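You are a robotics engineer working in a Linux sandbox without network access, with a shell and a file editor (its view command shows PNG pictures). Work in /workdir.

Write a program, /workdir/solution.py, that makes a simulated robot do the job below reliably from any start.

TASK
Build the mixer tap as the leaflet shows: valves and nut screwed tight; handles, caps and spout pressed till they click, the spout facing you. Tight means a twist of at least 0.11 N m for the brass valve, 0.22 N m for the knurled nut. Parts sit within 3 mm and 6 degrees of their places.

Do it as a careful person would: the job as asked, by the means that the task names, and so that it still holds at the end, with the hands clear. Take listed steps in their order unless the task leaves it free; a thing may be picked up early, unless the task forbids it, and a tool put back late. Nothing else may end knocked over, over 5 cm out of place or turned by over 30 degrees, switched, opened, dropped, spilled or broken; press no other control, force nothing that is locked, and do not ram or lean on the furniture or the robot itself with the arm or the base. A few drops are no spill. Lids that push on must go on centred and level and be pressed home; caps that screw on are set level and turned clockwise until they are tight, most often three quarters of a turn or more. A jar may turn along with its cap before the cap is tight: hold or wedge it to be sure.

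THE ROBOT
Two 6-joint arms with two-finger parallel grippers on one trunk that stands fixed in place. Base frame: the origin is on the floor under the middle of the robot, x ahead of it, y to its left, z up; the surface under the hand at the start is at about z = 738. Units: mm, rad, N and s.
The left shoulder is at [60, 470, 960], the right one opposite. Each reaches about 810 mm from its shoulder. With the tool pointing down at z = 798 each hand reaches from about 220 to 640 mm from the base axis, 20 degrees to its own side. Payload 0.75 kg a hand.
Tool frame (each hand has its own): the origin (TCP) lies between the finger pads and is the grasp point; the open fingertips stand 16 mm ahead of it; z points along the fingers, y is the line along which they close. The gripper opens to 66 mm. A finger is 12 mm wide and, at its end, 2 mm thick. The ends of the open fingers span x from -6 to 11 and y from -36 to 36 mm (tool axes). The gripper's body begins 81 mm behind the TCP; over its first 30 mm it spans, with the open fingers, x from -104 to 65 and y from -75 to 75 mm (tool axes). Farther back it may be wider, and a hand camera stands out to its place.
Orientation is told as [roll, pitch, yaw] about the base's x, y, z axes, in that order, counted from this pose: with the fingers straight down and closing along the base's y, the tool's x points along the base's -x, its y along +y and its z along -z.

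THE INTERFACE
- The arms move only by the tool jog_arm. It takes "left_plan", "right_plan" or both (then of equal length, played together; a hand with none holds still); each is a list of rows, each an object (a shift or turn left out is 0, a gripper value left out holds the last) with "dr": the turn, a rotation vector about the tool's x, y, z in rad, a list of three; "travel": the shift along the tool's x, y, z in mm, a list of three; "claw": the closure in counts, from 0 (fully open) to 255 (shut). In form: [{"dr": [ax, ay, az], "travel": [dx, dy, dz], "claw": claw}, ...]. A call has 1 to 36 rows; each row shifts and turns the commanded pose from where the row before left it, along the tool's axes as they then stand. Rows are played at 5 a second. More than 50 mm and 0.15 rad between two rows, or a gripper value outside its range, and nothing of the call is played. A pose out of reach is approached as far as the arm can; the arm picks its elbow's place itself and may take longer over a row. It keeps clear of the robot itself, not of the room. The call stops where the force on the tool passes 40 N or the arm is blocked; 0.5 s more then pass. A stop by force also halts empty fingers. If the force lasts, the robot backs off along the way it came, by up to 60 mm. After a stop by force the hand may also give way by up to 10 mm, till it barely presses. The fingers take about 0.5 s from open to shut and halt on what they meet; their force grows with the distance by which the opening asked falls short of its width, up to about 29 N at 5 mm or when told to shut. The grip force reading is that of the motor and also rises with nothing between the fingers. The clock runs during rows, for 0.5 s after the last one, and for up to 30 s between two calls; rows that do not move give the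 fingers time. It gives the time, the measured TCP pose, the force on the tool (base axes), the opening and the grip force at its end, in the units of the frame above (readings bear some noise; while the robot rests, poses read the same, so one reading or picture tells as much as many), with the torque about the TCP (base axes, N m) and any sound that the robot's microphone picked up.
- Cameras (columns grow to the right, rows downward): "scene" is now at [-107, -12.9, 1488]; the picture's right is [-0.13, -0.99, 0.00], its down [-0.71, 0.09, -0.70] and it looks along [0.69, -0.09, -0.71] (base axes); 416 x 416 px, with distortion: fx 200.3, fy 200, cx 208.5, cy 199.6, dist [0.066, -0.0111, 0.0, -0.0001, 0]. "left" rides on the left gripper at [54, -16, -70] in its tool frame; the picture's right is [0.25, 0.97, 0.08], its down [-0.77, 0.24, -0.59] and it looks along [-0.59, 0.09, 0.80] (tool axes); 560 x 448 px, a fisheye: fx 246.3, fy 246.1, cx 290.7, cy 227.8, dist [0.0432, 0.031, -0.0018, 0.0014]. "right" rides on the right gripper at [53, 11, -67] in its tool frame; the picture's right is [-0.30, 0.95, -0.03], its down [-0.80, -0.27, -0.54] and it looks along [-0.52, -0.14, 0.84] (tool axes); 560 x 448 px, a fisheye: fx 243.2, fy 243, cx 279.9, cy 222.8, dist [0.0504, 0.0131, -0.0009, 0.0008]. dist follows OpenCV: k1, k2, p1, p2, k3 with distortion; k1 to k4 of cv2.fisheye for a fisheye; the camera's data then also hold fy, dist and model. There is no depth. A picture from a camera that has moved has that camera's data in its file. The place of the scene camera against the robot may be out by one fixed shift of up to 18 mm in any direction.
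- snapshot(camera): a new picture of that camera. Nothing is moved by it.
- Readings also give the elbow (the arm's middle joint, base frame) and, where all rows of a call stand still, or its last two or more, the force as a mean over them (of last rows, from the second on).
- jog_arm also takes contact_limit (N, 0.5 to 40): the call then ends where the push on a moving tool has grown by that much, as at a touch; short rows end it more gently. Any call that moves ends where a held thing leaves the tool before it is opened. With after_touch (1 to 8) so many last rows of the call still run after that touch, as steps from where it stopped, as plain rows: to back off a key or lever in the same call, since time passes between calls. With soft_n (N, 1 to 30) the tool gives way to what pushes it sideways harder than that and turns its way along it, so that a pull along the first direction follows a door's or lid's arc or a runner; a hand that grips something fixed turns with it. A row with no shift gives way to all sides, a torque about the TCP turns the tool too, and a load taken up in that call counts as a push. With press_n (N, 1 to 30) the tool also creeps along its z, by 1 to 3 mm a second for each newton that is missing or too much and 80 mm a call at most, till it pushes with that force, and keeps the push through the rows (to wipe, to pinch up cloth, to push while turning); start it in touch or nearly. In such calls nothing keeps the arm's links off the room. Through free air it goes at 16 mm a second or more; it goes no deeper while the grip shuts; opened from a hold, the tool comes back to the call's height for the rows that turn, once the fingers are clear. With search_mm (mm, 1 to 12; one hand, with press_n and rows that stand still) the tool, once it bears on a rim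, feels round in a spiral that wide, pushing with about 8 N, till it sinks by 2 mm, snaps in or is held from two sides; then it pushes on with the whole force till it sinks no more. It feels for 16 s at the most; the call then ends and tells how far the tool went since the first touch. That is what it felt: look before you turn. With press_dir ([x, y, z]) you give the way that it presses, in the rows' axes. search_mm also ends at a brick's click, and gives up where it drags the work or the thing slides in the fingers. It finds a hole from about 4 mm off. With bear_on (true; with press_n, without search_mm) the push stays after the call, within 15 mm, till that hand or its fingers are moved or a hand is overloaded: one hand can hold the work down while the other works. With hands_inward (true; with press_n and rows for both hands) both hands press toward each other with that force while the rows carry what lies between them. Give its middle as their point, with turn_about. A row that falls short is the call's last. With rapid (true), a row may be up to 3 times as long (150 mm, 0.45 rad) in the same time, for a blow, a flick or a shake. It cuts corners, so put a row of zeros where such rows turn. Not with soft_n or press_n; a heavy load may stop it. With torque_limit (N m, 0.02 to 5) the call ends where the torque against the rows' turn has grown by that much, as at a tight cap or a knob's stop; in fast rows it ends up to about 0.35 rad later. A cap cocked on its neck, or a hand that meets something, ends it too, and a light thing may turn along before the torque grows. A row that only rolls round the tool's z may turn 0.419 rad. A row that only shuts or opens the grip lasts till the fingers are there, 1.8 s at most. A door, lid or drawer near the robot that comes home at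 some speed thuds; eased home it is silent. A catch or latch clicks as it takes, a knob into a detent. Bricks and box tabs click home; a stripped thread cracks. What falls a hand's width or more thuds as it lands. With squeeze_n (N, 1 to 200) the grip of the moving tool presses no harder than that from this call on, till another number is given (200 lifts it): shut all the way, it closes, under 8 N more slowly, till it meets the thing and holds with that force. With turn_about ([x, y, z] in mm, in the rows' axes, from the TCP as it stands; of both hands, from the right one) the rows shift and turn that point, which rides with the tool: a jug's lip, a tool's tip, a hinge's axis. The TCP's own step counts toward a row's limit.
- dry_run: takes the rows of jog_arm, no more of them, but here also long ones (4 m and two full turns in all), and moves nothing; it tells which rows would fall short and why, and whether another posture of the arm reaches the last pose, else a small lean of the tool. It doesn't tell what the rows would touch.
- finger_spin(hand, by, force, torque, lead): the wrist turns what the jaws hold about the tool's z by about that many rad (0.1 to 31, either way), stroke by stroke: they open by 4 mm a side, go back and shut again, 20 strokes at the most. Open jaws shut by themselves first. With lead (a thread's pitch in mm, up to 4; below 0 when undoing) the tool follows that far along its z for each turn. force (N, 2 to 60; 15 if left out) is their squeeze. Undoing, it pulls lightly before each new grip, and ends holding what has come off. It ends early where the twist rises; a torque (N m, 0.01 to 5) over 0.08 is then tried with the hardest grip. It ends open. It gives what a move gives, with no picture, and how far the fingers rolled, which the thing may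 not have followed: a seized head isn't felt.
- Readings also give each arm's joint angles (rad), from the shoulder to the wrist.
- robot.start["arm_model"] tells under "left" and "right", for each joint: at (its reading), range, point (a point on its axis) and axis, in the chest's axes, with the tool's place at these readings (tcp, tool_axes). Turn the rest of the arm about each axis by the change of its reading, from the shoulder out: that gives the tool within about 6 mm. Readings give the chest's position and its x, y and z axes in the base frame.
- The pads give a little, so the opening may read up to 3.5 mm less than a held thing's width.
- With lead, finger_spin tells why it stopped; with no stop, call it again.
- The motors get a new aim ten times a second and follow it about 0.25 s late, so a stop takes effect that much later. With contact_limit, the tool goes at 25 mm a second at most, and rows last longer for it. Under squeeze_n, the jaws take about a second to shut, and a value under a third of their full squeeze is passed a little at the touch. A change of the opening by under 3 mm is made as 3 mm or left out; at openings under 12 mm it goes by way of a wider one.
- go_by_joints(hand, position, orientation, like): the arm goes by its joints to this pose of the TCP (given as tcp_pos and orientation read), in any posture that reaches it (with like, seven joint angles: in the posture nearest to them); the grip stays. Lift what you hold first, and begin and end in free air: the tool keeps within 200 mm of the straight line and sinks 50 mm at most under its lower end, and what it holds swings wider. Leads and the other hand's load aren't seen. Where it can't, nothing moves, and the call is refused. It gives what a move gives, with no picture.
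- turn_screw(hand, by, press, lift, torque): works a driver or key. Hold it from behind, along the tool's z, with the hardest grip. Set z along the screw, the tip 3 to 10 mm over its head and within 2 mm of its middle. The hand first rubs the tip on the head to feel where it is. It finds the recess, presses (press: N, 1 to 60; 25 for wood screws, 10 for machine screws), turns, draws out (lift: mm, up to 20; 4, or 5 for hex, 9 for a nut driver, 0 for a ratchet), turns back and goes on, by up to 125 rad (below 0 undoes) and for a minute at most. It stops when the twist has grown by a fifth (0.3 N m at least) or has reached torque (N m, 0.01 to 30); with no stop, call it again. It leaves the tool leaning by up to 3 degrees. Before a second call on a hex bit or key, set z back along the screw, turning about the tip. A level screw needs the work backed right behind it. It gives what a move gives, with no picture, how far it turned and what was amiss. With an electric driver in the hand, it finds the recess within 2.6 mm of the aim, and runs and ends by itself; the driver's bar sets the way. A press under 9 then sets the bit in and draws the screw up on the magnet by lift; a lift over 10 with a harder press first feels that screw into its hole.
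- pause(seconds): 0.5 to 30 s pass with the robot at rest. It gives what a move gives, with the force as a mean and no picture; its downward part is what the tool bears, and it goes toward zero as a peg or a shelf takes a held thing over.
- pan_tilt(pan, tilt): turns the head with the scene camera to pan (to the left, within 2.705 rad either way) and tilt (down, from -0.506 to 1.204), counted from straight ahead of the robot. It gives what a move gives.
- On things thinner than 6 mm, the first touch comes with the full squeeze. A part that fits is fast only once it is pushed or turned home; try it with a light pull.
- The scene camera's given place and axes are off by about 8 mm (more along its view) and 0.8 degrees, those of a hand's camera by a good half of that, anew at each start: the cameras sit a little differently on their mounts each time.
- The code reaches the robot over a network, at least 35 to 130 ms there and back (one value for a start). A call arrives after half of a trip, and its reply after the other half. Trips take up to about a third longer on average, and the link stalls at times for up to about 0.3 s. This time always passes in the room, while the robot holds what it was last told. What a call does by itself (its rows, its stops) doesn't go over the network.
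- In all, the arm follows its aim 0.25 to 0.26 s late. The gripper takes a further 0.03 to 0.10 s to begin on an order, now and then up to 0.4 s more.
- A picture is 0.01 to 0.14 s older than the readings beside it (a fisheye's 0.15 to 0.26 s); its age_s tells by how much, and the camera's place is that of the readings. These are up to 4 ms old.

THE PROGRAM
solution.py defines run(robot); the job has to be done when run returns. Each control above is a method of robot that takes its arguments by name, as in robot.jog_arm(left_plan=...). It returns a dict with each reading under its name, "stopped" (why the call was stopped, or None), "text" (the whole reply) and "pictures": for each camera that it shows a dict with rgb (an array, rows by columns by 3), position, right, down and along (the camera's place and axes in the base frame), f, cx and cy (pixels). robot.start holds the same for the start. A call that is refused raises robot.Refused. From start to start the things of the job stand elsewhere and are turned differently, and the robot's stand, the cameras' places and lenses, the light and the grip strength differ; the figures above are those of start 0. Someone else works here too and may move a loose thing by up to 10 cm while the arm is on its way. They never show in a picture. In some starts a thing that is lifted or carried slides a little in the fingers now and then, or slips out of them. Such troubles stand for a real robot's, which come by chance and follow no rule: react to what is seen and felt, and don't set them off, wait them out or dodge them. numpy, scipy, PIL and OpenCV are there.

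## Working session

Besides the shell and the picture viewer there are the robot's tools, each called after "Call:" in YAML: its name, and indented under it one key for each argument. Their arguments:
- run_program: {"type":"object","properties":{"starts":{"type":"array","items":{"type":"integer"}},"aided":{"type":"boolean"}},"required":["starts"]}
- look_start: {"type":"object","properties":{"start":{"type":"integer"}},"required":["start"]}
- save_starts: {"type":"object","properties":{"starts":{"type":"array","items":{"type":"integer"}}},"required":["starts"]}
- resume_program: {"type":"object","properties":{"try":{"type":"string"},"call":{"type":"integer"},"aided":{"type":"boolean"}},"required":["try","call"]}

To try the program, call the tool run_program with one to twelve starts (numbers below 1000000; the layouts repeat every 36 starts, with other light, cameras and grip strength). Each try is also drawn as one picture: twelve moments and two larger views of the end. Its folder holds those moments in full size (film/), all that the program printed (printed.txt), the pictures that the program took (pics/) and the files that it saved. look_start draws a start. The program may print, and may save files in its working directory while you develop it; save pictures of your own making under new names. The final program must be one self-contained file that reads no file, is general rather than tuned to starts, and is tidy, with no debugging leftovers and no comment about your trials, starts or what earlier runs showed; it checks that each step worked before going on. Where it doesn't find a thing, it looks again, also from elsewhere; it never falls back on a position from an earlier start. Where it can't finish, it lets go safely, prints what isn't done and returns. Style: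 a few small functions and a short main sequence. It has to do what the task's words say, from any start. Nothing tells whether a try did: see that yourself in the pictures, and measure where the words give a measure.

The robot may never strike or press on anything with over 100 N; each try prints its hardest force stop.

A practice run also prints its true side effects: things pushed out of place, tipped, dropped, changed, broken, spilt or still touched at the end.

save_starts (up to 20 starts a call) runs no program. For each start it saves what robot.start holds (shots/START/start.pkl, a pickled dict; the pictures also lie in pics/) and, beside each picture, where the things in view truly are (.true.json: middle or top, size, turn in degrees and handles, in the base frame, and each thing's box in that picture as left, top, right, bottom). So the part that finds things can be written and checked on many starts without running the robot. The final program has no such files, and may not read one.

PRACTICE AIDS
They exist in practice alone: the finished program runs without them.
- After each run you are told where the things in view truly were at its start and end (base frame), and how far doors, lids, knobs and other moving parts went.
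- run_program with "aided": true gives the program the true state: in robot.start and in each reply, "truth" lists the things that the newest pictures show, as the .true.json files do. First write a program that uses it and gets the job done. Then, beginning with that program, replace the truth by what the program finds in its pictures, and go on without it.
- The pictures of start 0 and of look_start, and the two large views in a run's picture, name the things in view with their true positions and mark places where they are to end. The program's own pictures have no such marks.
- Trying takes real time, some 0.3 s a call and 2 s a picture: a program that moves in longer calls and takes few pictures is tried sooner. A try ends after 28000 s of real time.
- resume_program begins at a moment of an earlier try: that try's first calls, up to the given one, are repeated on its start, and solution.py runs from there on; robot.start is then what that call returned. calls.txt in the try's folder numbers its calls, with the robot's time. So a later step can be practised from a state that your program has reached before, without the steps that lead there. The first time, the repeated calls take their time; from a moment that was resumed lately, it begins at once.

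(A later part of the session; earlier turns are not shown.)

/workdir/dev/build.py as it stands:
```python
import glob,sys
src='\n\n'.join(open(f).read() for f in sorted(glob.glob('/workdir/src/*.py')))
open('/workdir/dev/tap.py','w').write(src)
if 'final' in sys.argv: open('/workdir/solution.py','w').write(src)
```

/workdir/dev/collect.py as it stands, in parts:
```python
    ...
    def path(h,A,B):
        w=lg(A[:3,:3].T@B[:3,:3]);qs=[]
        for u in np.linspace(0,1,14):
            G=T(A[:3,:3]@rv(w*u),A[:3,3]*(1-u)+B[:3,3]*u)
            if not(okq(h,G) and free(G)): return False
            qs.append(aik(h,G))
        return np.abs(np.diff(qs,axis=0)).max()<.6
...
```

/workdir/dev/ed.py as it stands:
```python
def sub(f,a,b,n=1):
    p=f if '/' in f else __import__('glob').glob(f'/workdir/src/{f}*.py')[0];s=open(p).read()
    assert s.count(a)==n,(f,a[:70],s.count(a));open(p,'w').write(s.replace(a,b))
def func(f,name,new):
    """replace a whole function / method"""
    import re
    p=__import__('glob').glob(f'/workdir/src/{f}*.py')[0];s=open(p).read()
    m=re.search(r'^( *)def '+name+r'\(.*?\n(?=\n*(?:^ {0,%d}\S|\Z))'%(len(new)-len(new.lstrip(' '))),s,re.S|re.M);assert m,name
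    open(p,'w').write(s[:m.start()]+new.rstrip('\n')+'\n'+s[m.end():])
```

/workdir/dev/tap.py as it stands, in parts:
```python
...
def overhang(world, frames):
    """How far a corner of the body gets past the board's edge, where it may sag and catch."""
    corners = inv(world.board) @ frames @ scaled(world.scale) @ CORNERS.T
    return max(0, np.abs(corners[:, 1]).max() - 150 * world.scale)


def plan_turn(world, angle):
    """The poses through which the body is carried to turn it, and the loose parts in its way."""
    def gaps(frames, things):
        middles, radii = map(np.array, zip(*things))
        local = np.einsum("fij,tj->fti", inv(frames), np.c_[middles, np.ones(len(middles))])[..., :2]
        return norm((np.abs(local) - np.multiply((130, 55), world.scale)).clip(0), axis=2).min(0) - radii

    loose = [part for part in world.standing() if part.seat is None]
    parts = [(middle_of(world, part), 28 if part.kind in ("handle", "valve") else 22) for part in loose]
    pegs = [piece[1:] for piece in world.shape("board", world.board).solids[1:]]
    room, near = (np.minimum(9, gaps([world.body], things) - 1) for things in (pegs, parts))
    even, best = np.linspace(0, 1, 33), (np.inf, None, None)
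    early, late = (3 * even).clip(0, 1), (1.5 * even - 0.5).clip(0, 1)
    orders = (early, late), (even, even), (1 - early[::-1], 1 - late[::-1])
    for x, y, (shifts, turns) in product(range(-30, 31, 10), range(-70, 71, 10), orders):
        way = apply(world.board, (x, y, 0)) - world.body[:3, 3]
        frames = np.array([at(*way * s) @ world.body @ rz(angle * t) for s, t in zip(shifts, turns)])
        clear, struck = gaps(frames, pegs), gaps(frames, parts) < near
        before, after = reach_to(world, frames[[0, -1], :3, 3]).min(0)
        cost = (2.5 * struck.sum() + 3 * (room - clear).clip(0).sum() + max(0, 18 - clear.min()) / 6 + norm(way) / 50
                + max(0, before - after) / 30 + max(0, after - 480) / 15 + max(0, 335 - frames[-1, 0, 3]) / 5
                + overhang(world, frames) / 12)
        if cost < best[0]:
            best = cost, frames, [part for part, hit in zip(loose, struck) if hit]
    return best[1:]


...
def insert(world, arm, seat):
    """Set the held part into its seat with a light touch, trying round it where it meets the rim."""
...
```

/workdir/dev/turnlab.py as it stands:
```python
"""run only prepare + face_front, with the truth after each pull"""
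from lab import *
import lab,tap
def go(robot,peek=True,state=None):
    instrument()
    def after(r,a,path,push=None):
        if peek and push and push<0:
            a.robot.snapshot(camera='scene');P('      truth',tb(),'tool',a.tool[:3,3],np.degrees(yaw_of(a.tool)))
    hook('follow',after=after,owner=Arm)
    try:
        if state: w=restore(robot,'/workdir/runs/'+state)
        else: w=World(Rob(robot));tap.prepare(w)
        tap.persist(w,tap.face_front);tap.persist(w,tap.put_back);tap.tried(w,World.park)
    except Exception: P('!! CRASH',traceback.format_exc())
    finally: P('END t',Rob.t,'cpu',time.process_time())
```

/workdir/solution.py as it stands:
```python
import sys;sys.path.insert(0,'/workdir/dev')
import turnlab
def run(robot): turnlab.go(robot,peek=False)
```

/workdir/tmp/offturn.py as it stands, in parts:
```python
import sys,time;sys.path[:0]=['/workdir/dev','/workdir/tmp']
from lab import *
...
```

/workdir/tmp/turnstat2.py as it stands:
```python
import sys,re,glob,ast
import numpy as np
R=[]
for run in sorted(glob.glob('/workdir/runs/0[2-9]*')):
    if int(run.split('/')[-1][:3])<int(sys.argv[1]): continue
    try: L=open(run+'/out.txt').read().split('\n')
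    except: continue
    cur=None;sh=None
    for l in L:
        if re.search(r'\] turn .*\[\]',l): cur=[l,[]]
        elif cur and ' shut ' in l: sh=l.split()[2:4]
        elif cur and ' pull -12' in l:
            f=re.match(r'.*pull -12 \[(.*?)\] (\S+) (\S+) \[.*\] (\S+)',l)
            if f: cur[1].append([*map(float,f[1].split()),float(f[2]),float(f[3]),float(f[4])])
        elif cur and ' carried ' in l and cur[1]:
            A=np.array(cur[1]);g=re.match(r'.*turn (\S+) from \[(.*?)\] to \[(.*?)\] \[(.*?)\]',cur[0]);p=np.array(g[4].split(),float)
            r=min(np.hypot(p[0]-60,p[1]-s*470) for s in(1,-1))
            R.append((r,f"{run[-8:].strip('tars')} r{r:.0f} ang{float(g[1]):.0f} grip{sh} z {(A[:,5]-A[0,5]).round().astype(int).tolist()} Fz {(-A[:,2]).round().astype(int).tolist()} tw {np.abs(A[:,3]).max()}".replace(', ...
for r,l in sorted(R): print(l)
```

```bash
cd /workdir; export OMP_NUM_THREADS=1 OPENBLAS_NUM_THREADS=1
time python tmp/offturn.py > tmp/ot12.txt 2>&1
python - <<'EOF'
import sys;sys.path.insert(0,'/workdir/dev')
from ed import *
sub('h_','overhang(world, frames) / 12','overhang(world, frames) / 8')
EOF
python dev/build.py; time python tmp/offturn.py > tmp/ot8.txt 2>&1; cat tmp/ot12.txt; diff tmp/ot12.txt tmp/ot8.txt
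```

```text
0 SL OV(0,0,0) T17m3r425 yaw-90 at[410, -228]
1 SL OV(57,57,0) T138m25r440 SL yaw-94 at[336, -66]
2 haL coR SL vaR OV(0,0,0) T50m15r433 yaw-90 at[422, -233]
3 vaR coR OV(39,39,0) T100m106r491 SL yaw-90 at[398, -36]
4 haL SL yaw-84 at[425, -141]
5 SL yaw-84 at[389, -38]
6 haL SL OV(0,2,0) T138m41r455 OV(0,0,0) T26m0r455 yaw-90 at[369, -136]
7 SL yaw-92 at[393, -38]
8 SW vaR SL yaw-87 at[384, -41]
9 nuL vaR buL coR SL nuR vaR OV(0,2,0) T138m20r433 OV(0,0,0) T22m0r415 SL yaw-90 at[400, -38]
10 SL vaR vaR OV(0,2,0) T82m58r470 yaw-90 at[407, -152]
11 SL vaR OV(21,32,0) T-81m45r444 buL SL yaw-90 at[360, -53]
12 SL OV(32,32,0) T31m11r425 yaw-90 at[338, -149]
13 yaw-88 at[381, 150]
14 SL OV(30,32,0) T-96m9r456 yaw-90 at[414, -183]
15 yaw-94 at[439, 186]
16 nuL SL coR coR OV(6,6,0) T90m28r423 buL SL yaw-90 at[401, -135]
17 haL coL SL haL OV(15,62,17) T-138m14r482 OV(17,17,0) T-16m0r482 yaw-90 at[459, 200]
18 nuL SL yaw-97 at[375, -41]
19 buL SL buR OV(0,0,0) T19m9r434 yaw-90 at[405, -206]
20 nuL SL yaw-83 at[399, -45]
21 SL OV(7,7,0) T-86m22r454 yaw-90 at[425, 200]
22 haR OV(22,22,0) T85m35r530 yaw-90 at[434, -137]
23 yaw-86 at[402, -37]
24 SL nuL vaL OV(4,12,0) T80m71r474 yaw-90 at[378, 119]
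25 SL yaw-83 at[381, -36]
26 haL SL yaw-98 at[400, 38]
27 haL SL OV(0,0,0) T16m18r441 yaw-90 at[421, -217]
28 SL OV(17,17,0) T-120m57r433 buL SL yaw-90 at[378, -39]
29 SL OV(11,11,0) T11m23r439 yaw-90 at[340, -132]
30 SL vaR OV(25,26,0) T79m9r438 yaw-90 at[449, -269]
31 SL OV(1,2,0) T104m4r429 nuL SL yaw-90 at[383, -43]
32 SL coR OV(0,41,23) T138m36r481 OV(23,23,0) T36m0r481 yaw-90 at[477, -230]
33 SL OV(19,23,0) T-95m55r457 SL yaw-90 at[408, 146]
34 SL OV(58,58,0) T-94m23r448 SL yaw-90 at[328, -78]
35 SL OV(33,45,0) T94m22r433 yaw-90 at[350, -148]
7c7
< 6 haL SL OV(0,2,0) T138m41r455 OV(0,0,0) T26m0r455 yaw-90 at[369, -136]
---
> 6 haL SL OV(0,0,0) T138m51r462 OV(0,0,0) T26m0r462 yaw-90 at[379, -136]
12c12
< 11 SL vaR OV(21,32,0) T-81m45r444 buL SL yaw-90 at[360, -53]
---
> 11 SL vaR OV(21,22,0) T-81m75r478 yaw-90 at[397, -130]
25c25
< 24 SL nuL vaL OV(4,12,0) T80m71r474 yaw-90 at[378, 119]
---
> 24 SL nuL vaL OV(4,4,0) T80m70r481 yaw-90 at[388, 118]
33c33
< 32 SL coR OV(0,41,23) T138m36r481 OV(23,23,0) T36m0r481 yaw-90 at[477, -230]
---
> 32 SL vaR coR OV(0,1,0) T138m60r473 OV(0,0,0) T36m0r446 yaw-90 at[437, -231]
real	3m58.420s
user	7m46.641s
sys	0m0.339s

real	4m3.809s
user	7m58.331s
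sys	0m0.287s
```

Call:
run_program:
  starts: [104,155,197,179,168,125]
  aided: true

```text
start 104: the program ran to its end; ended at 563 s after 282 calls; force stops 0; side effects: none; picture: runs/057_start104/film.png
truly, at the start (base frame, mm): tap body middle [579.0, -61.0, 801.0], turned 97.0 degrees; trim ring middle [418.0, 145.0, 771.0], turned -88.0 degrees; valve cover middle [550.0, 103.0, 772.0], turned -154.0 degrees; trim ring middle [435.0, -230.0, 771.0], turned -88.0 degrees; valve cover middle [616.0, -226.0, 772.0], turned 56.0 degrees; nylon bush middle [580.0, 173.0, 772.0], turned 61.0 degrees; brass valve middle [399.0, -72.0, 770.0], turned 85.0 degrees; cross handle middle [466.0, 270.0, 771.0], turned -176.0 degrees; red cap middle [415.0, 224.0, 773.0], turned -88.0 degrees; brass valve middle [383.0, -276.0, 770.0], turned -155.0 degrees; cross handle middle [405.0, -362.0, 771.0], turned 5.0 degrees; blue cap middle [438.0, -309.0, 773.0], turned -88.0 degrees; knurled nut middle [539.0, 325.0, 771.0], turned -57.0 degrees; curved spout middle [504.0, -380.0, 851.0], turned -88.0 degrees; tap parts board middle [520.0, -38.0, 768.0], turned -88.0 degrees
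truly, at the end (base frame, mm): tap body middle [527.0, -36.0, 801.0], turned -90.0 degrees; trim ring middle [423.0, 141.0, 771.0], turned -88.0 degrees; valve cover middle [643.0, -317.0, 772.0], turned 166.0 degrees; trim ring middle [433.0, -235.0, 771.0], turned -88.0 degrees; valve cover middle [614.0, -233.0, 772.0], turned 56.0 degrees; nylon bush middle [585.0, 166.0, 772.0], turned 61.0 degrees; brass valve middle [413.0, -166.0, 770.0], turned -179.0 degrees; cross handle middle [470.0, 266.0, 771.0], turned -177.0 degrees; red cap middle [415.0, 219.0, 773.0], turned -88.0 degrees; brass valve middle [383.0, -281.0, 770.0], turned -154.0 degrees; cross handle middle [403.0, -367.0, 771.0], turned 4.0 degrees; blue cap middle [437.0, -314.0, 773.0], turned -88.0 degrees; knurled nut middle [543.0, 320.0, 771.0], turned -57.0 degrees; curved spout middle [504.0, -385.0, 851.0], turned -88.0 degrees

start 155: the program ran to its end; ended at 351 s after 176 calls; force stops 0; side effects: none; picture: runs/057_start155/film.png
truly, at the start (base frame, mm): tap body middle [478.0, -148.0, 800.0], turned -9.0 degrees; trim ring middle [401.0, 78.0, 772.0], turned -85.0 degrees; valve cover middle [634.0, -81.0, 773.0], turned -48.0 degrees; trim ring middle [430.0, -274.0, 772.0], turned -85.0 degrees; valve cover middle [571.0, -275.0, 773.0], turned 42.0 degrees; nylon bush middle [423.0, 305.0, 762.0], turned -8.0 degrees; brass valve middle [361.0, 28.0, 771.0], turned 173.0 degrees; cross handle middle [562.0, 255.0, 772.0], turned 20.0 degrees; red cap middle [395.0, 152.0, 774.0], turned -85.0 degrees; brass valve middle [498.0, 19.0, 771.0], turned 173.0 degrees; cross handle middle [633.0, -289.0, 772.0], turned -48.0 degrees; blue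 cap middle [436.0, -349.0, 774.0], turned -85.0 degrees; knurled nut middle [408.0, 226.0, 772.0], turned -89.0 degrees; curved spout middle [501.0, -413.0, 848.0], turned -85.0 degrees; tap parts board middle [504.0, -91.0, 769.0], turned -85.0 degrees
truly, at the end (base frame, mm): tap body middle [477.0, -76.0, 800.0], turned -90.0 degrees; trim ring middle [400.0, 75.0, 772.0], turned -86.0 degrees; valve cover middle [631.0, -85.0, 773.0], turned -48.0 degrees; trim ring middle [427.0, -277.0, 772.0], turned -86.0 degrees; valve cover middle [568.0, -279.0, 773.0], turned 41.0 degrees; nylon bush middle [423.0, 305.0, 762.0], turned -8.0 degrees; brass valve middle [358.0, 25.0, 771.0], turned 173.0 degrees; cross handle middle [560.0, 251.0, 772.0], turned 20.0 degrees; red cap middle [394.0, 149.0, 774.0], turned -86.0 degrees; brass valve middle [578.0, -61.0, 771.0], turned -134.0 degrees; cross handle middle [630.0, -293.0, 772.0], turned -49.0 degrees; knurled nut middle [406.0, 223.0, 772.0], turned -89.0 degrees; curved spout middle [497.0, -417.0, 848.0], turned -85.0 degrees; blue tray middle [545.0, 642.0, 769.0], turned -94.0 degrees

start 197: the program ran to its end; ended at 639 s after 322 calls; force stops 0; side effects: none; picture: runs/057_start197/film.png
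truly, at the start (base frame, mm): tap body middle [530.0, 45.0, 800.0], turned 63.0 degrees; trim ring middle [393.0, 232.0, 772.0], turned -93.0 degrees; valve cover middle [331.0, 254.0, 769.0], turned -97.0 degrees; trim ring middle [372.0, -122.0, 772.0], turned -93.0 degrees; valve cover middle [401.0, -223.0, 773.0], turned -94.0 degrees; nylon bush middle [444.0, 275.0, 773.0], turned 168.0 degrees; brass valve middle [533.0, 210.0, 771.0], turned 137.0 degrees; cross handle middle [507.0, 474.0, 761.0], turned 54.0 degrees; red cap middle [397.0, 306.0, 774.0], turned 49.0 degrees; brass valve middle [528.0, -208.0, 771.0], turned 73.0 degrees; cross handle middle [367.0, 18.0, 772.0], turned 89.0 degrees; blue cap middle [367.0, -196.0, 774.0], turned -93.0 degrees; knurled nut middle [576.0, 299.0, 772.0], turned 123.0 degrees; curved spout middle [423.0, -270.0, 848.0], turned -93.0 degrees; tap parts board middle [471.0, 50.0, 769.0], turned -93.0 degrees
truly, at the end (base frame, mm): tap body middle [486.0, 46.0, 800.0], turned -90.0 degrees; trim ring middle [392.0, 238.0, 772.0], turned -93.0 degrees; valve cover middle [372.0, 182.0, 773.0], turned -98.0 degrees; trim ring middle [373.0, -116.0, 772.0], turned -93.0 degrees; valve cover middle [403.0, -217.0, 773.0], turned -94.0 degrees; nylon bush middle [442.0, 283.0, 773.0], turned 168.0 degrees; brass valve middle [530.0, 218.0, 771.0], turned 137.0 degrees; cross handle middle [437.0, 376.0, 772.0], turned 88.0 degrees; red cap middle [398.0, 314.0, 774.0], turned 49.0 degrees; brass valve middle [528.0, -201.0, 771.0], turned 73.0 degrees; cross handle middle [584.0, 200.0, 772.0], turned 89.0 degrees; blue cap middle [362.0, -189.0, 774.0], turned -93.0 degrees; knurled nut middle [574.0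, 307.0, 772.0], turned 122.0 degrees; curved spout middle [415.0, -263.0, 848.0], turned -93.0 degrees

start 179: the program ran to its end; ended at 302 s after 158 calls; force stops 0; side effects: none; picture: runs/057_start179/film.png
truly, at the start (base frame, mm): tap body middle [367.0, -50.0, 795.0], turned 176.0 degrees; trim ring middle [345.0, 167.0, 767.0], turned -95.0 degrees; valve cover middle [567.0, 1.0, 769.0], turned 168.0 degrees; trim ring middle [315.0, -199.0, 767.0], turned -95.0 degrees; valve cover middle [542.0, -104.0, 769.0], turned 149.0 degrees; nylon bush middle [519.0, 338.0, 769.0], turned -61.0 degrees; brass valve middle [516.0, 44.0, 766.0], turned -104.0 degrees; cross handle middle [511.0, 180.0, 767.0], turned 35.0 degrees; red cap middle [351.0, 244.0, 770.0], turned 79.0 degrees; brass valve middle [527.0, -347.0, 766.0], turned -132.0 degrees; cross handle middle [453.0, -164.0, 767.0], turned 14.0 degrees; blue cap middle [309.0, -276.0, 770.0], turned -95.0 degrees; knurled nut middle [436.0, 393.0, 756.0], turned 1.0 degrees; curved spout middle [365.0, -353.0, 846.0], turned -95.0 degrees; tap parts board middle [421.0, -24.0, 764.0], turned -95.0 degrees
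truly, at the end (base frame, mm): tap body middle [346.0, -41.0, 796.0], turned -89.0 degrees; trim ring middle [340.0, 157.0, 767.0], turned -94.0 degrees; valve cover middle [565.0, -4.0, 769.0], turned 170.0 degrees; trim ring middle [317.0, -209.0, 767.0], turned -94.0 degrees; valve cover middle [542.0, -110.0, 769.0], turned 150.0 degrees; nylon bush middle [510.0, 332.0, 769.0], turned -60.0 degrees; brass valve middle [513.0, 38.0, 766.0], turned -103.0 degrees; cross handle middle [505.0, 174.0, 767.0], turned 36.0 degrees; red cap middle [345.0, 234.0, 770.0], turned 80.0 degrees; brass valve middle [531.0, -353.0, 766.0], turned -131.0 degrees; cross handle middle [476.0, -253.0, 767.0], turned 18.0 degrees; blue cap middle [312.0, -286.0, 770.0], turned -94.0 degrees; knurled nut middle [436.0, 393.0, 756.0], turned 1.0 degrees; curved spout middle [369.0, -362.0, 846.0], turned -94.0 degrees

start 168: the program ran to its end; ended at 399 s after 193 calls; force stops 0; side effects: none; picture: runs/057_start168/film.png
truly, at the start (base frame, mm): tap body middle [448.0, 24.0, 787.0], turned -170.0 degrees; trim ring middle [381.0, 115.0, 759.0], turned -94.0 degrees; valve cover middle [573.0, 270.0, 761.0], turned 5.0 degrees; trim ring middle [354.0, -236.0, 759.0], turned -94.0 degrees; valve cover middle [561.0, -213.0, 761.0], turned -14.0 degrees; nylon bush middle [537.0, 174.0, 761.0], turned 85.0 degrees; brass valve middle [537.0, -118.0, 758.0], turned -129.0 degrees; cross handle middle [422.0, 266.0, 759.0], turned 62.0 degrees; red cap middle [387.0, 189.0, 761.0], turned -94.0 degrees; brass valve middle [491.0, -183.0, 758.0], turned -131.0 degrees; cross handle middle [510.0, -326.0, 759.0], turned -139.0 degrees; blue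 cap middle [349.0, -310.0, 761.0], turned -94.0 degrees; knurled nut middle [460.0, -116.0, 759.0], turned 178.0 degrees; curved spout middle [402.0, -383.0, 834.0], turned -94.0 degrees; tap parts board middle [455.0, -67.0, 756.0], turned -94.0 degrees
truly, at the end (base frame, mm): tap body middle [435.0, -34.0, 787.0], turned -90.0 degrees; trim ring middle [384.0, 122.0, 759.0], turned -95.0 degrees; valve cover middle [578.0, 275.0, 761.0], turned 4.0 degrees; trim ring middle [354.0, -228.0, 759.0], turned -95.0 degrees; valve cover middle [560.0, -207.0, 761.0], turned -14.0 degrees; nylon bush middle [541.0, 180.0, 761.0], turned 85.0 degrees; brass valve middle [538.0, -113.0, 758.0], turned -130.0 degrees; cross handle middle [426.0, 273.0, 759.0], turned 62.0 degrees; red cap middle [390.0, 196.0, 761.0], turned -95.0 degrees; brass valve middle [509.0, 251.0, 758.0], turned 179.0 degrees; cross handle middle [508.0, -320.0, 759.0], turned -140.0 degrees; blue cap middle [347.0, -302.0, 761.0], turned -95.0 degrees; knurled nut middle [436.0, 156.0, 759.0], turned -166.0 degrees; curved spout middle [400.0, -376.0, 834.0], turned -95.0 degrees

start 125: the program ran to its end; ended at 514 s after 273 calls; force stops 0; side effects: none; picture: runs/057_start125/film.png
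truly, at the start (base frame, mm): tap body middle [530.0, 45.0, 800.0], turned 63.0 degrees; trim ring middle [393.0, 232.0, 772.0], turned -93.0 degrees; valve cover middle [331.0, 254.0, 769.0], turned -97.0 degrees; trim ring middle [372.0, -122.0, 772.0], turned -93.0 degrees; valve cover middle [401.0, -223.0, 773.0], turned -94.0 degrees; nylon bush middle [445.0, 275.0, 773.0], turned 168.0 degrees; brass valve middle [533.0, 210.0, 771.0], turned 137.0 degrees; cross handle middle [507.0, 474.0, 761.0], turned 54.0 degrees; red cap middle [398.0, 306.0, 774.0], turned 49.0 degrees; brass valve middle [528.0, -208.0, 771.0], turned 73.0 degrees; cross handle middle [367.0, 18.0, 772.0], turned 89.0 degrees; blue cap middle [367.0, -196.0, 774.0], turned -93.0 degrees; knurled nut middle [577.0, 299.0, 772.0], turned 123.0 degrees; curved spout middle [423.0, -270.0, 848.0], turned -93.0 degrees; tap parts board middle [471.0, 49.0, 769.0], turned -93.0 degrees
truly, at the end (base frame, mm): tap body middle [490.0, 47.0, 800.0], turned -91.0 degrees; trim ring middle [395.0, 237.0, 772.0], turned -94.0 degrees; valve cover middle [441.0, 375.0, 773.0], turned -46.0 degrees; trim ring middle [374.0, -117.0, 772.0], turned -93.0 degrees; valve cover middle [403.0, -218.0, 773.0], turned -94.0 degrees; nylon bush middle [446.0, 280.0, 773.0], turned 168.0 degrees; brass valve middle [534.0, 215.0, 771.0], turned 137.0 degrees; cross handle middle [588.0, 200.0, 772.0], turned -2.0 degrees; red cap middle [399.0, 311.0, 774.0], turned 49.0 degrees; brass valve middle [529.0, -203.0, 771.0], turned 73.0 degrees; cross handle middle [372.0, 185.0, 772.0], turned 88.0 degrees; blue cap middle [368.0, -191.0, 774.0], turned -93.0 degrees; knurled nut middle [578.0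, 304.0, 772.0], turned 122.0 degrees; curved spout middle [423.0, -265.0, 848.0], turned -94.0 degrees
```

```bash
cd /workdir; python tmp/turnstat2.py 057; grep -E "\] (turn|carried)|!!" runs/057_*/out.txt | cut -c1-220; python dev/build.py final; awk 'length>120' solution.py | wc -l; wc -l solution.py; python -c "import solution"; grep -nE "open\(|pickle|truth|import " solution.py | head -40
```

```text
104 r424 ang138 grip['53.1' '32.3'] z [0 -2 -2 -2 -1 1 4] Fz [27 22 17 19 19 16 17] tw 1.04
104 r429 ang111 grip['53.1' '33.2'] z [0 1 3 4 7 7 7 7 8 7 8 7 7 7] Fz [28 25 24 25 25 27 27 27 28 27 28 28 27 28] tw 0.1
197 r434 ang-138 grip['50.2' '33.7'] z [0 -1 -1 -1 0 2 5 7 9 11] Fz [26 20 18 18 16 14 15 16 16 16] tw 0.76
104 r434 ang138 grip['53.1' '33.6'] z [0 -1 0 0 0 3] Fz [28 15 17 17 17 14] tw 1.19
179 r435 ang94 grip['52.0' '33.0'] z [0 1 2 3 2 4 4 5 5 6 7 6 6 6] Fz [27 26 26 25 26 26 25 27 26 26 26 26 28 28] tw 0.06
197 r443 ang-51 grip['50.2' '32.8'] z [0 3 3 3 3 4 4 4 4 5 5 6 6 6] Fz [26 24 24 25 24 25 24 25 24 26 25 26 25 25] tw 0.08
125 r444 ang-20 grip['50.1' '33.4'] z [0 0 0 0 0 0 0 0 0 0 0 0 0 0] Fz [26 25 25 26 17 19 21 19 20 16 18 24 18 26] tw 0.48
125 r446 ang-138 grip['50.1' '33.3'] z [0 -2 -2 -2 -2 -2 -2 0 0 0 0 0 0 0] Fz [25 15 16 16 16 23 22 23 23 26 25 25 26 26] tw 0.16
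197 r447 ang-138 grip['50.2' '32.9'] z [0 -2 -2 -2 -1 1] Fz [25 14 17 15 15 18] tw 0.63
104 r450 ang138 grip['53.1' '32.8'] z [0 0 0 0 1 3 7] Fz [28 15 14 14 16 14 14] tw 1.23
168 r479 ang80 grip['49.8' '29.4'] z [0 5 12 12 11 10 10 12 13 11 13 14 13 13] Fz [26 20 19 19 19 22 21 21 21 21 20 21 21 23] tw 0.08
155 r482 ang-80 grip['50.2' '29.2'] z [0 3 10 11 11 11 12 11 11 10 10 11 11 10] Fz [26 21 20 20 21 21 20 20 21 21 20 20 23 22] tw 0.05
runs/057_start104/out.txt:[100] turn 137.51 from [24.2 59.6] to [-10.  10.] [ 441.7 -232.2] ['cover', 'valve']
runs/057_start104/out.txt:[118] turn 137.51 from [23.3 59. ] to [-10.  10.] [ 442.2 -232. ] ['valve']
runs/057_start104/out.txt:[138] turn 137.51 from [24.4 60.4] to [-10.  10.] [ 441.3 -231.9] []
runs/057_start104/out.txt:[158] carried [ 441.5 -242.2] 122.72 [ 392.4 -227.4] -87.38 [([446.0, -236.0], 124.0, 0), ([399.0, -214.0], -86.0, 0)]
runs/057_start104/out.txt:[158] turn 137.51 from [17.1 48.3] to [-10.  20.] [ 411.9 -216.5] []
runs/057_start104/out.txt:[177] carried [ 418.9 -225.2] 129.37 [ 389.5 -226.6] -87.09 [([424.0, -219.0], 131.0, 0), ([396.0, -212.0], -86.0, 0)]
runs/057_start104/out.txt:[177] turn 137.51 from [ 0.1 29.4] to [-10.  10.] [ 399.  -216.1] []
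runs/057_start104/out.txt:[198] carried [ 404.7 -221. ] 160.71 [ 390.3 -217.9] -86.51 [([408.0, -214.0], 162.0, 0), ([394.0, -211.0], -85.0, 0)]
runs/057_start104/out.txt:[198] turn 111.03 from [ 4.  14.1] to [-10.  10.] [ 399.7 -207.3] []
runs/057_start104/out.txt:[226] carried [ 399.8 -207.6] -88.18 [ 391.4 -216.7] -86.38 [([401.0, -203.0], -88.0, 0), ([394.0, -211.0], -85.0, 0)]
runs/057_start125/out.txt:[136] turn -137.51 from [-1.2 60.7] to [10. 20.] [412.9 198. ] ['cover', 'handle', 'handle']
runs/057_start125/out.txt:[154] turn -137.51 from [ 1.4 58.1] to [10. 20.] [412.6 198.4] ['handle', 'handle']
runs/057_start125/out.txt:[171] turn -137.51 from [ 2.5 59.2] to [10. 20.] [413.2 198.3] ['handle']
runs/057_start125/out.txt:[190] turn -137.51 from [ 2.9 59.4] to [10. 20.] [413.6 198.4] []
runs/057_start125/out.txt:[217] carried [413.6 199.4] -69.51 [391.2 208.7] -92.36 [([415.0, 199.0], -70.0, 0), ([394.0, 207.0], -93.0, 0)]
runs/057_start125/out.txt:[217] turn -19.86 from [ 8.4 22.8] to [10. 20.] [410.7 197.9] []
runs/057_start125/out.txt:[244] carried [409.7 199.2] -89.87 [389.9 207.8] -92.26 [([412.0, 199.0], -90.0, 0), ([394.0, 207.0], -93.0, 0)]
runs/057_start155/out.txt:[100] turn -80.91 from [ 53.2 -29.7] to [-20. -20.] [ 393.1 -122.4] ['valve']
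runs/057_start155/out.txt:[119] turn -80.28 from [ 54.5 -30.7] to [-20. -20.] [ 393.6 -121.9] []
runs/057_start155/out.txt:[146] carried [ 392.  -121.8] -90.19 [ 416.6 -141.2] -85.92 [([400.0, -119.0], -90.0, 0), ([424.0, -138.0], -86.0, 0)]
runs/057_start168/out.txt:[100] turn 79.87 from [-91.4 -14.6] to [-20. -20.] [380.  113.7] ['nut', 'valve']
runs/057_start168/out.txt:[120] turn 80.59 from [-88.1 -11.6] to [-20. -20.] [379.5 114.1] ['valve']
runs/057_start168/out.txt:[137] turn 80.5 from [-86.1 -13.8] to [-20. -20.] [380.1 113.9] []
runs/057_start168/out.txt:[164] carried [377.4 119. ] -89.54 [398.3  93.9] -93.94 [([378.0, 118.0], -90.0, 0), ([400.0, 91.0], -94.0, 0)]
runs/057_start179/out.txt:[100] turn 94.04 from [ 29.1 -49.8] to [ 10. -70.] [ 338.7 -136.2] []
runs/057_start179/out.txt:[128] carried [ 335.8 -139. ] -90.47 [ 410.4 -132.9] -95.16 [([330.0, -135.0], -90.0, 0), ([404.0, -127.0], -95.0, 0)]
runs/057_start197/out.txt:[141] turn -137.51 from [-1.2 60.8] to [10. 20.] [412.5 196.8] ['cover', 'handle', 'handle']
runs/057_start197/out.txt:[162] turn -137.51 from [ 1.4 58. ] to [10. 20.] [412.3 197.3] ['handle', 'handle']
runs/057_start197/out.txt:[181] turn -137.51 from [ 2.  59.4] to [10. 20.] [413.  196.7] ['handle']
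runs/057_start197/out.txt:[198] turn -137.51 from [ 2.6 58.9] to [10. 20.] [413.6 197.1] []
runs/057_start197/out.txt:[217] carried [419.2 203. ] 56.03 [386.3 206.2] -92.0 [([423.0, 202.0], 55.0, 0), ([392.0, 206.0], -92.0, 0)]
runs/057_start197/out.txt:[217] turn -137.51 from [ 2.  32.9] to [10. 10.] [395.9 195.9] []
runs/057_start197/out.txt:[240] carried [402.3 195. ] -39.56 [385.9 203.5] -93.1 [([406.0, 194.0], -40.0, 0), ([388.0, 202.0], -94.0, 0)]
runs/057_start197/out.txt:[240] turn -50.57 from [ 7.6 16.8] to [10. 20.] [405.4 192.4] []
runs/057_start197/out.txt:[267] carried [404.2 192.7] -90.02 [384.8 203.7] -93.58 [([407.0, 192.0], -91.0, 0), ([388.0, 202.0], -94.0, 0)]
0
2040 solution.py
7:from collections import Counter
8:from copy import copy
9:from dataclasses import dataclass, replace
10:from itertools import combinations, product
12:import cv2
13:import numpy as np
14:from numpy import pi
15:from numpy.linalg import inv, norm
16:from scipy.spatial import ConvexHull
17:from scipy.spatial.transform import Rotation
637:    def open(self, width=WIDEST):
641:        self.open(0)
913:                arm.open()
1032:            arm.open(width)
1059:    arm.open()
1231:    arm.open(min(openings, key=lambda opening: round(min(99, crowding(arm, part.frame @ grip, opening, obstacles)))))
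1293:    arm.open(arm.width + 12)
1516:    arm.open(opening)
1528:        arm.open(arm.width + 14)
1531:        arm.open()
1564:        arm.open(26)
1849:    arm.open()
1873:        arm.open()
1895:    arm.open(kind.press_width * world.scale)
1907:    arm.open()
1980:                arm.open(arm.width + 12)
```

```bash
cd /workdir; cp solution.py tmp/solution_058.py; rm -rf tmp/src_058; cp -r src tmp/src_058; md5sum solution.py
```

```text
2eabe6af9254f193387854c503c445d4  solution.py
```

Call:
run_program:
  starts: [262,258,261,240,248,251,253,250]

```text
start 262: the program ran to its end; ended at 1745 s after 832 calls; force stops 0; side effects: none; picture: runs/058_start262/film.png
truly, at the start (base frame, mm): tap body middle [441.0, -176.0, 783.0], turned -172.0 degrees; trim ring middle [345.0, 72.0, 755.0], turned -87.0 degrees; valve cover middle [355.0, -46.0, 757.0], turned 154.0 degrees; trim ring middle [366.0, -282.0, 755.0], turned -87.0 degrees; valve cover middle [512.0, -299.0, 757.0], turned 29.0 degrees; nylon bush middle [305.0, 205.0, 757.0], turned 25.0 degrees; brass valve middle [482.0, 24.0, 754.0], turned 177.0 degrees; cross handle middle [390.0, 212.0, 755.0], turned -70.0 degrees; red cap middle [340.0, 147.0, 758.0], turned -87.0 degrees; brass valve middle [564.0, -61.0, 754.0], turned -150.0 degrees; cross handle middle [585.0, -382.0, 755.0], turned 154.0 degrees; blue cap middle [371.0, -357.0, 758.0], turned -87.0 degrees; knurled nut middle [506.0, 248.0, 755.0], turned 72.0 degrees; curved spout middle [435.0, -424.0, 831.0], turned -86.0 degrees; tap parts board middle [444.0, -100.0, 752.0], turned -87.0 degrees
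truly, at the end (base frame, mm): tap body middle [452.0, -130.0, 783.0], turned -90.0 degrees; trim ring middle [452.0, -55.0, 795.0], turned -115.0 degrees; valve cover middle [353.0, -52.0, 757.0], turned 154.0 degrees; trim ring middle [453.0, -205.0, 795.0], turned -87.0 degrees; valve cover middle [510.0, -305.0, 757.0], turned 29.0 degrees; nylon bush middle [304.0, 199.0, 757.0], turned 25.0 degrees; brass valve middle [452.0, -56.0, 818.0], turned -159.0 degrees; cross handle middle [389.0, 206.0, 755.0], turned -70.0 degrees; red cap middle [339.0, 141.0, 758.0], turned -87.0 degrees; brass valve middle [629.0, -71.0, 743.0], turned 173.0 degrees; cross handle middle [583.0, -388.0, 755.0], turned 155.0 degrees; blue cap middle [369.0, -363.0, 758.0], turned -87.0 degrees; knurled nut middle [505.0, 242.0, 755.0], turned 71.0 degrees; curved spout middle [433.0, -430.0, 831.0], turned -86.0 degrees; blue tray middle [441.0, 641.0, 752.0], turned -94.0 degrees
Trouble: the arm was stopped (stopped in row 9 (right hand): the held thing left the tool; the commanded pose is now the measured one).
Trouble: the valve can't be taken where it lies.
Trouble: the valve can't be taken where it lies.
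Trouble: the valve can't be taken where it lies.
Trouble: the valve can't be taken where it lies.
Trouble: the valve can't be taken where it lies.
Trouble: the valve can't be taken where it lies.
Trouble: the valve can't be taken where it lies.
Not mounted: valve, cover, cover, bush, nut, handle, handle, cap, cap, spout

start 258: the program ran to its end; ended at 1814 s after 877 calls; force stops 1, the hardest at 42 N; side effects: none; picture: runs/058_start258/film.png
truly, at the start (base frame, mm): tap body middle [397.0, -80.0, 781.0], turned 107.0 degrees; trim ring middle [355.0, 91.0, 753.0], turned -89.0 degrees; valve cover middle [546.0, 95.0, 755.0], turned 25.0 degrees; trim ring middle [364.0, -265.0, 753.0], turned -89.0 degrees; valve cover middle [432.0, -310.0, 755.0], turned -133.0 degrees; nylon bush middle [357.0, 202.0, 755.0], turned -51.0 degrees; brass valve middle [413.0, 134.0, 752.0], turned 141.0 degrees; cross handle middle [516.0, 295.0, 744.0], turned 148.0 degrees; red cap middle [353.0, 166.0, 755.0], turned -89.0 degrees; brass valve middle [584.0, -386.0, 752.0], turned 2.0 degrees; cross handle middle [486.0, 146.0, 753.0], turned -117.0 degrees; blue cap middle [366.0, -339.0, 755.0], turned -89.0 degrees; knurled nut middle [570.0, -296.0, 753.0], turned -60.0 degrees; curved spout middle [428.0, -408.0, 829.0], turned -88.0 degrees; tap parts board middle [448.0, -85.0, 750.0], turned -89.0 degrees; tap leaflet middle [755.0, 48.0, 863.0], turned -95.0 degrees
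truly, at the end (base frame, mm): tap body middle [440.0, -76.0, 781.0], turned -89.0 degrees; trim ring middle [439.0, -1.0, 793.0], turned -97.0 degrees; valve cover middle [439.0, -2.0, 811.0], turned 1.0 degrees; trim ring middle [441.0, -150.0, 793.0], turned -92.0 degrees; valve cover middle [441.0, -151.0, 811.0], turned -136.0 degrees; cross handle middle [441.0, -151.0, 836.0], turned -90.0 degrees; red cap middle [438.0, -1.0, 850.0], turned -31.0 degrees; cross handle middle [438.0, -1.0, 836.0], turned -89.0 degrees; blue cap middle [441.0, -151.0, 850.0], turned -118.0 degrees; knurled nut middle [440.0, -76.0, 820.0], turned 123.0 degrees; curved spout middle [396.0, -79.0, 893.0], turned -86.0 degrees; blue tray middle [525.0, 704.0, 750.0], turned -84.0 degrees

start 261: the program ran to its end; ended at 2309 s after 1083 calls; force stops 0; side effects: none; picture: runs/058_start261/film.png
truly, at the start (base frame, mm): tap body middle [499.0, -28.0, 792.0], turned 110.0 degrees; trim ring middle [371.0, 137.0, 764.0], turned -86.0 degrees; valve cover middle [521.0, 149.0, 765.0], turned -11.0 degrees; trim ring middle [393.0, -215.0, 764.0], turned -86.0 degrees; valve cover middle [314.0, -59.0, 759.0], turned -148.0 degrees; nylon bush middle [453.0, 354.0, 754.0], turned 122.0 degrees; brass valve middle [326.0, -104.0, 753.0], turned 139.0 degrees; cross handle middle [478.0, 227.0, 764.0], turned -154.0 degrees; red cap middle [366.0, 211.0, 766.0], turned -173.0 degrees; brass valve middle [350.0, -269.0, 762.0], turned -121.0 degrees; cross handle middle [587.0, -340.0, 764.0], turned 10.0 degrees; blue cap middle [398.0, -289.0, 766.0], turned -86.0 degrees; knurled nut middle [533.0, 352.0, 758.0], turned -147.0 degrees;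 curved spout middle [462.0, -355.0, 839.0], turned -86.0 degrees; tap parts board middle [470.0, -33.0, 760.0], turned -86.0 degrees
truly, at the end (base frame, mm): tap body middle [519.0, -41.0, 792.0], turned -91.0 degrees; trim ring middle [521.0, 34.0, 804.0], turned -92.0 degrees; valve cover middle [521.0, 34.0, 821.0], turned -16.0 degrees; trim ring middle [517.0, -115.0, 804.0], turned -72.0 degrees; valve cover middle [518.0, -115.0, 821.0], turned 75.0 degrees; cross handle middle [521.0, 33.0, 846.0], turned 178.0 degrees; red cap middle [521.0, 33.0, 860.0], turned 164.0 degrees; cross handle middle [517.0, -115.0, 846.0], turned -2.0 degrees; blue cap middle [517.0, -115.0, 860.0], turned -142.0 degrees; knurled nut middle [519.0, -41.0, 830.0], turned 156.0 degrees; curved spout middle [475.0, -40.0, 903.0], turned -91.0 degrees; blue tray middle [514.0, 717.0, 760.0], turned -74.0 degrees
Trouble: the cover is not where it was.
Trouble: the arm was stopped (stopped in row 8 (right hand): the held thing left the tool; the commanded pose is now the measured one).

start 240: the program ran to its end; ended at 1850 s after 862 calls; force stops 1, the hardest at 47 N; side effects: none; picture: runs/058_start240/film.png
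truly, at the start (base frame, mm): tap body middle [448.0, 24.0, 787.0], turned -170.0 degrees; trim ring middle [381.0, 115.0, 759.0], turned -94.0 degrees; valve cover middle [573.0, 270.0, 761.0], turned 5.0 degrees; trim ring middle [354.0, -236.0, 759.0], turned -94.0 degrees; valve cover middle [561.0, -213.0, 761.0], turned -14.0 degrees; nylon bush middle [537.0, 175.0, 761.0], turned 85.0 degrees; cross handle middle [422.0, 267.0, 759.0], turned 62.0 degrees; red cap middle [387.0, 189.0, 761.0], turned -94.0 degrees; brass valve middle [491.0, -183.0, 758.0], turned -131.0 degrees; cross handle middle [510.0, -326.0, 759.0], turned -139.0 degrees; blue cap middle [349.0, -310.0, 761.0], turned -94.0 degrees; knurled nut middle [460.0, -116.0, 759.0], turned 178.0 degrees; curved spout middle [403.0, -383.0, 834.0], turned -94.0 degrees; tap parts board middle [455.0, -67.0, 756.0], turned -94.0 degrees
truly, at the end (base frame, mm): tap body middle [431.0, -45.0, 787.0], turned -89.0 degrees; trim ring middle [430.0, 28.0, 799.0], turned -89.0 degrees; valve cover middle [430.0, 29.0, 816.0], turned -37.0 degrees; trim ring middle [432.0, -119.0, 799.0], turned -87.0 degrees; valve cover middle [432.0, -118.0, 816.0], turned 13.0 degrees; cross handle middle [430.0, 29.0, 841.0], turned 0.0 degrees; red cap middle [430.0, 29.0, 855.0], turned -116.0 degrees; cross handle middle [431.0, -119.0, 841.0], turned 3.0 degrees; blue cap middle [431.0, -119.0, 855.0], turned 102.0 degrees; knurled nut middle [431.0, -45.0, 825.0], turned -86.0 degrees; curved spout middle [387.0, -45.0, 898.0], turned -90.0 degrees

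start 248: the program ran to its end; ended at 1805 s after 877 calls; force stops 0; side effects: none; picture: runs/058_start248/film.png
truly, at the start (base frame, mm): tap body middle [579.0, -61.0, 801.0], turned 97.0 degrees; trim ring middle [418.0, 145.0, 771.0], turned -88.0 degrees; valve cover middle [550.0, 103.0, 772.0], turned -154.0 degrees; trim ring middle [435.0, -230.0, 771.0], turned -88.0 degrees; valve cover middle [616.0, -226.0, 772.0], turned 56.0 degrees; nylon bush middle [580.0, 173.0, 772.0], turned 61.0 degrees; brass valve middle [399.0, -72.0, 770.0], turned 85.0 degrees; cross handle middle [466.0, 270.0, 771.0], turned -176.0 degrees; red cap middle [415.0, 224.0, 773.0], turned -88.0 degrees; brass valve middle [383.0, -276.0, 770.0], turned -155.0 degrees; cross handle middle [405.0, -362.0, 771.0], turned 5.0 degrees; blue cap middle [438.0, -309.0, 773.0], turned -88.0 degrees; knurled nut middle [539.0, 325.0, 771.0], turned -57.0 degrees; curved spout middle [504.0, -380.0, 851.0], turned -88.0 degrees; tap parts board middle [520.0, -38.0, 768.0], turned -88.0 degrees
truly, at the end (base frame, mm): tap body middle [527.0, -39.0, 801.0], turned -89.0 degrees; trim ring middle [526.0, 40.0, 813.0], turned -94.0 degrees; valve cover middle [530.0, -118.0, 832.0], turned -154.0 degrees; trim ring middle [530.0, -118.0, 813.0], turned -73.0 degrees; valve cover middle [526.0, 41.0, 832.0], turned 95.0 degrees; cross handle middle [526.0, 40.0, 858.0], turned -179.0 degrees; red cap middle [526.0, 40.0, 874.0], turned -102.0 degrees; cross handle middle [529.0, -118.0, 858.0], turned 91.0 degrees; knurled nut middle [527.0, -39.0, 842.0], turned -143.0 degrees; curved spout middle [481.0, -40.0, 919.0], turned -88.0 degrees
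Trouble: the valve is not where it was.

start 251: the program ran to its end; ended at 1543 s after 769 calls; force stops 1, the hardest at 42 N; side effects: none; picture: runs/058_start251/film.png
truly, at the start (base frame, mm): tap body middle [367.0, -50.0, 795.0], turned 176.0 degrees; trim ring middle [345.0, 167.0, 767.0], turned -95.0 degrees; valve cover middle [567.0, 1.0, 769.0], turned 168.0 degrees; trim ring middle [315.0, -199.0, 767.0], turned -95.0 degrees; valve cover middle [542.0, -104.0, 769.0], turned 149.0 degrees; nylon bush middle [519.0, 338.0, 769.0], turned -61.0 degrees; brass valve middle [516.0, 44.0, 766.0], turned -104.0 degrees; cross handle middle [511.0, 180.0, 767.0], turned 35.0 degrees; red cap middle [351.0, 244.0, 770.0], turned 79.0 degrees; brass valve middle [527.0, -347.0, 766.0], turned -132.0 degrees; cross handle middle [453.0, -164.0, 767.0], turned 14.0 degrees; blue cap middle [309.0, -276.0, 770.0], turned -95.0 degrees; knurled nut middle [436.0, 393.0, 756.0], turned 1.0 degrees; curved spout middle [365.0, -353.0, 846.0], turned -95.0 degrees; tap parts board middle [421.0, -24.0, 764.0], turned -95.0 degrees
truly, at the end (base frame, mm): tap body middle [348.0, -32.0, 796.0], turned -89.0 degrees; trim ring middle [347.0, 45.0, 809.0], turned -104.0 degrees; valve cover middle [349.0, -109.0, 827.0], turned 176.0 degrees; trim ring middle [349.0, -110.0, 809.0], turned -82.0 degrees; valve cover middle [347.0, 44.0, 827.0], turned 174.0 degrees; cross handle middle [348.0, -110.0, 853.0], turned 178.0 degrees; red cap middle [347.0, 45.0, 868.0], turned 110.0 degrees; cross handle middle [347.0, 45.0, 853.0], turned 1.0 degrees; blue cap middle [348.0, -110.0, 868.0], turned -105.0 degrees; knurled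 nut middle [348.0, -32.0, 837.0], turned 148.0 degrees; curved spout middle [302.0, -33.0, 912.0], turned -90.0 degrees

start 253: the program ran to its end; ended at 1589 s after 766 calls; force stops 1, the hardest at 42 N; side effects: none; picture: runs/058_start253/film.png
truly, at the start (base frame, mm): tap body middle [393.0, -131.0, 785.0], turned 128.0 degrees; trim ring middle [380.0, 58.0, 756.0], turned -89.0 degrees; valve cover middle [540.0, 59.0, 757.0], turned 153.0 degrees; trim ring middle [389.0, -311.0, 756.0], turned -89.0 degrees; valve cover middle [352.0, -363.0, 757.0], turned -96.0 degrees; nylon bush middle [537.0, 216.0, 757.0], turned 2.0 degrees; brass valve middle [540.0, -10.0, 754.0], turned -154.0 degrees; cross handle middle [547.0, 131.0, 756.0], turned 63.0 degrees; red cap middle [378.0, 135.0, 758.0], turned -89.0 degrees; brass valve middle [453.0, -374.0, 754.0], turned 83.0 degrees; cross handle middle [589.0, -94.0, 756.0], turned 22.0 degrees; blue cap middle [391.0, -388.0, 758.0], turned -89.0 degrees; knurled nut middle [413.0, 223.0, 756.0], turned -148.0 degrees; curved spout middle [455.0, -459.0, 835.0], turned -88.0 degrees; tap parts board middle [477.0, -124.0, 752.0], turned -89.0 degrees
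truly, at the end (base frame, mm): tap body middle [409.0, -138.0, 785.0], turned -95.0 degrees; trim ring middle [416.0, -61.0, 797.0], turned -92.0 degrees; valve cover middle [416.0, -62.0, 815.0], turned 137.0 degrees; trim ring middle [402.0, -216.0, 797.0], turned -79.0 degrees; valve cover middle [401.0, -216.0, 815.0], turned -78.0 degrees; cross handle middle [416.0, -61.0, 842.0], turned 83.0 degrees; red cap middle [416.0, -61.0, 857.0], turned -161.0 degrees; cross handle middle [401.0, -216.0, 842.0], turned -4.0 degrees; blue cap middle [401.0, -216.0, 857.0], turned -82.0 degrees; knurled nut middle [409.0, -138.0, 825.0], turned -173.0 degrees; curved spout middle [363.0, -134.0, 901.0], turned -95.0 degrees; blue tray middle [556.0, 650.0, 751.0], turned -87.0 degrees

start 250: the program ran to its end; ended at 1624 s after 755 calls; force stops 0; side effects: none; picture: runs/058_start250/film.png
truly, at the start (base frame, mm): tap body middle [393.0, -151.0, 794.0], turned 4.0 degrees; trim ring middle [385.0, 62.0, 766.0], turned -93.0 degrees; valve cover middle [570.0, 22.0, 767.0], turned -81.0 degrees; trim ring middle [365.0, -302.0, 766.0], turned -93.0 degrees; valve cover middle [588.0, -176.0, 767.0], turned -163.0 degrees; nylon bush middle [393.0, 239.0, 767.0], turned -46.0 degrees; brass valve middle [334.0, 31.0, 764.0], turned -113.0 degrees; cross handle middle [559.0, 184.0, 766.0], turned -105.0 degrees; red cap middle [389.0, 139.0, 768.0], turned -93.0 degrees; brass valve middle [592.0, -230.0, 764.0], turned -103.0 degrees; cross handle middle [575.0, -432.0, 766.0], turned -124.0 degrees; blue cap middle [361.0, -379.0, 768.0], turned -93.0 degrees; knurled nut middle [507.0, 133.0, 766.0], turned -123.0 degrees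; curved spout middle [419.0, -454.0, 844.0], turned -93.0 degrees; tap parts board middle [466.0, -125.0, 763.0], turned -93.0 degrees
truly, at the end (base frame, mm): tap body middle [399.0, -130.0, 795.0], turned -92.0 degrees; trim ring middle [402.0, -53.0, 807.0], turned -105.0 degrees; valve cover middle [401.0, -54.0, 825.0], turned -104.0 degrees; trim ring middle [397.0, -206.0, 807.0], turned -94.0 degrees; valve cover middle [397.0, -206.0, 825.0], turned -153.0 degrees; cross handle middle [401.0, -53.0, 851.0], turned -93.0 degrees; red cap middle [401.0, -53.0, 866.0], turned -70.0 degrees; cross handle middle [396.0, -207.0, 851.0], turned -94.0 degrees; blue cap middle [396.0, -207.0, 866.0], turned 157.0 degrees; knurled nut middle [399.0, -130.0, 835.0], turned -101.0 degrees; curved spout middle [354.0, -126.0, 910.0], turned -94.0 degrees; blue tray middle [541.0, 653.0, 763.0], turned -72.0 degrees
```

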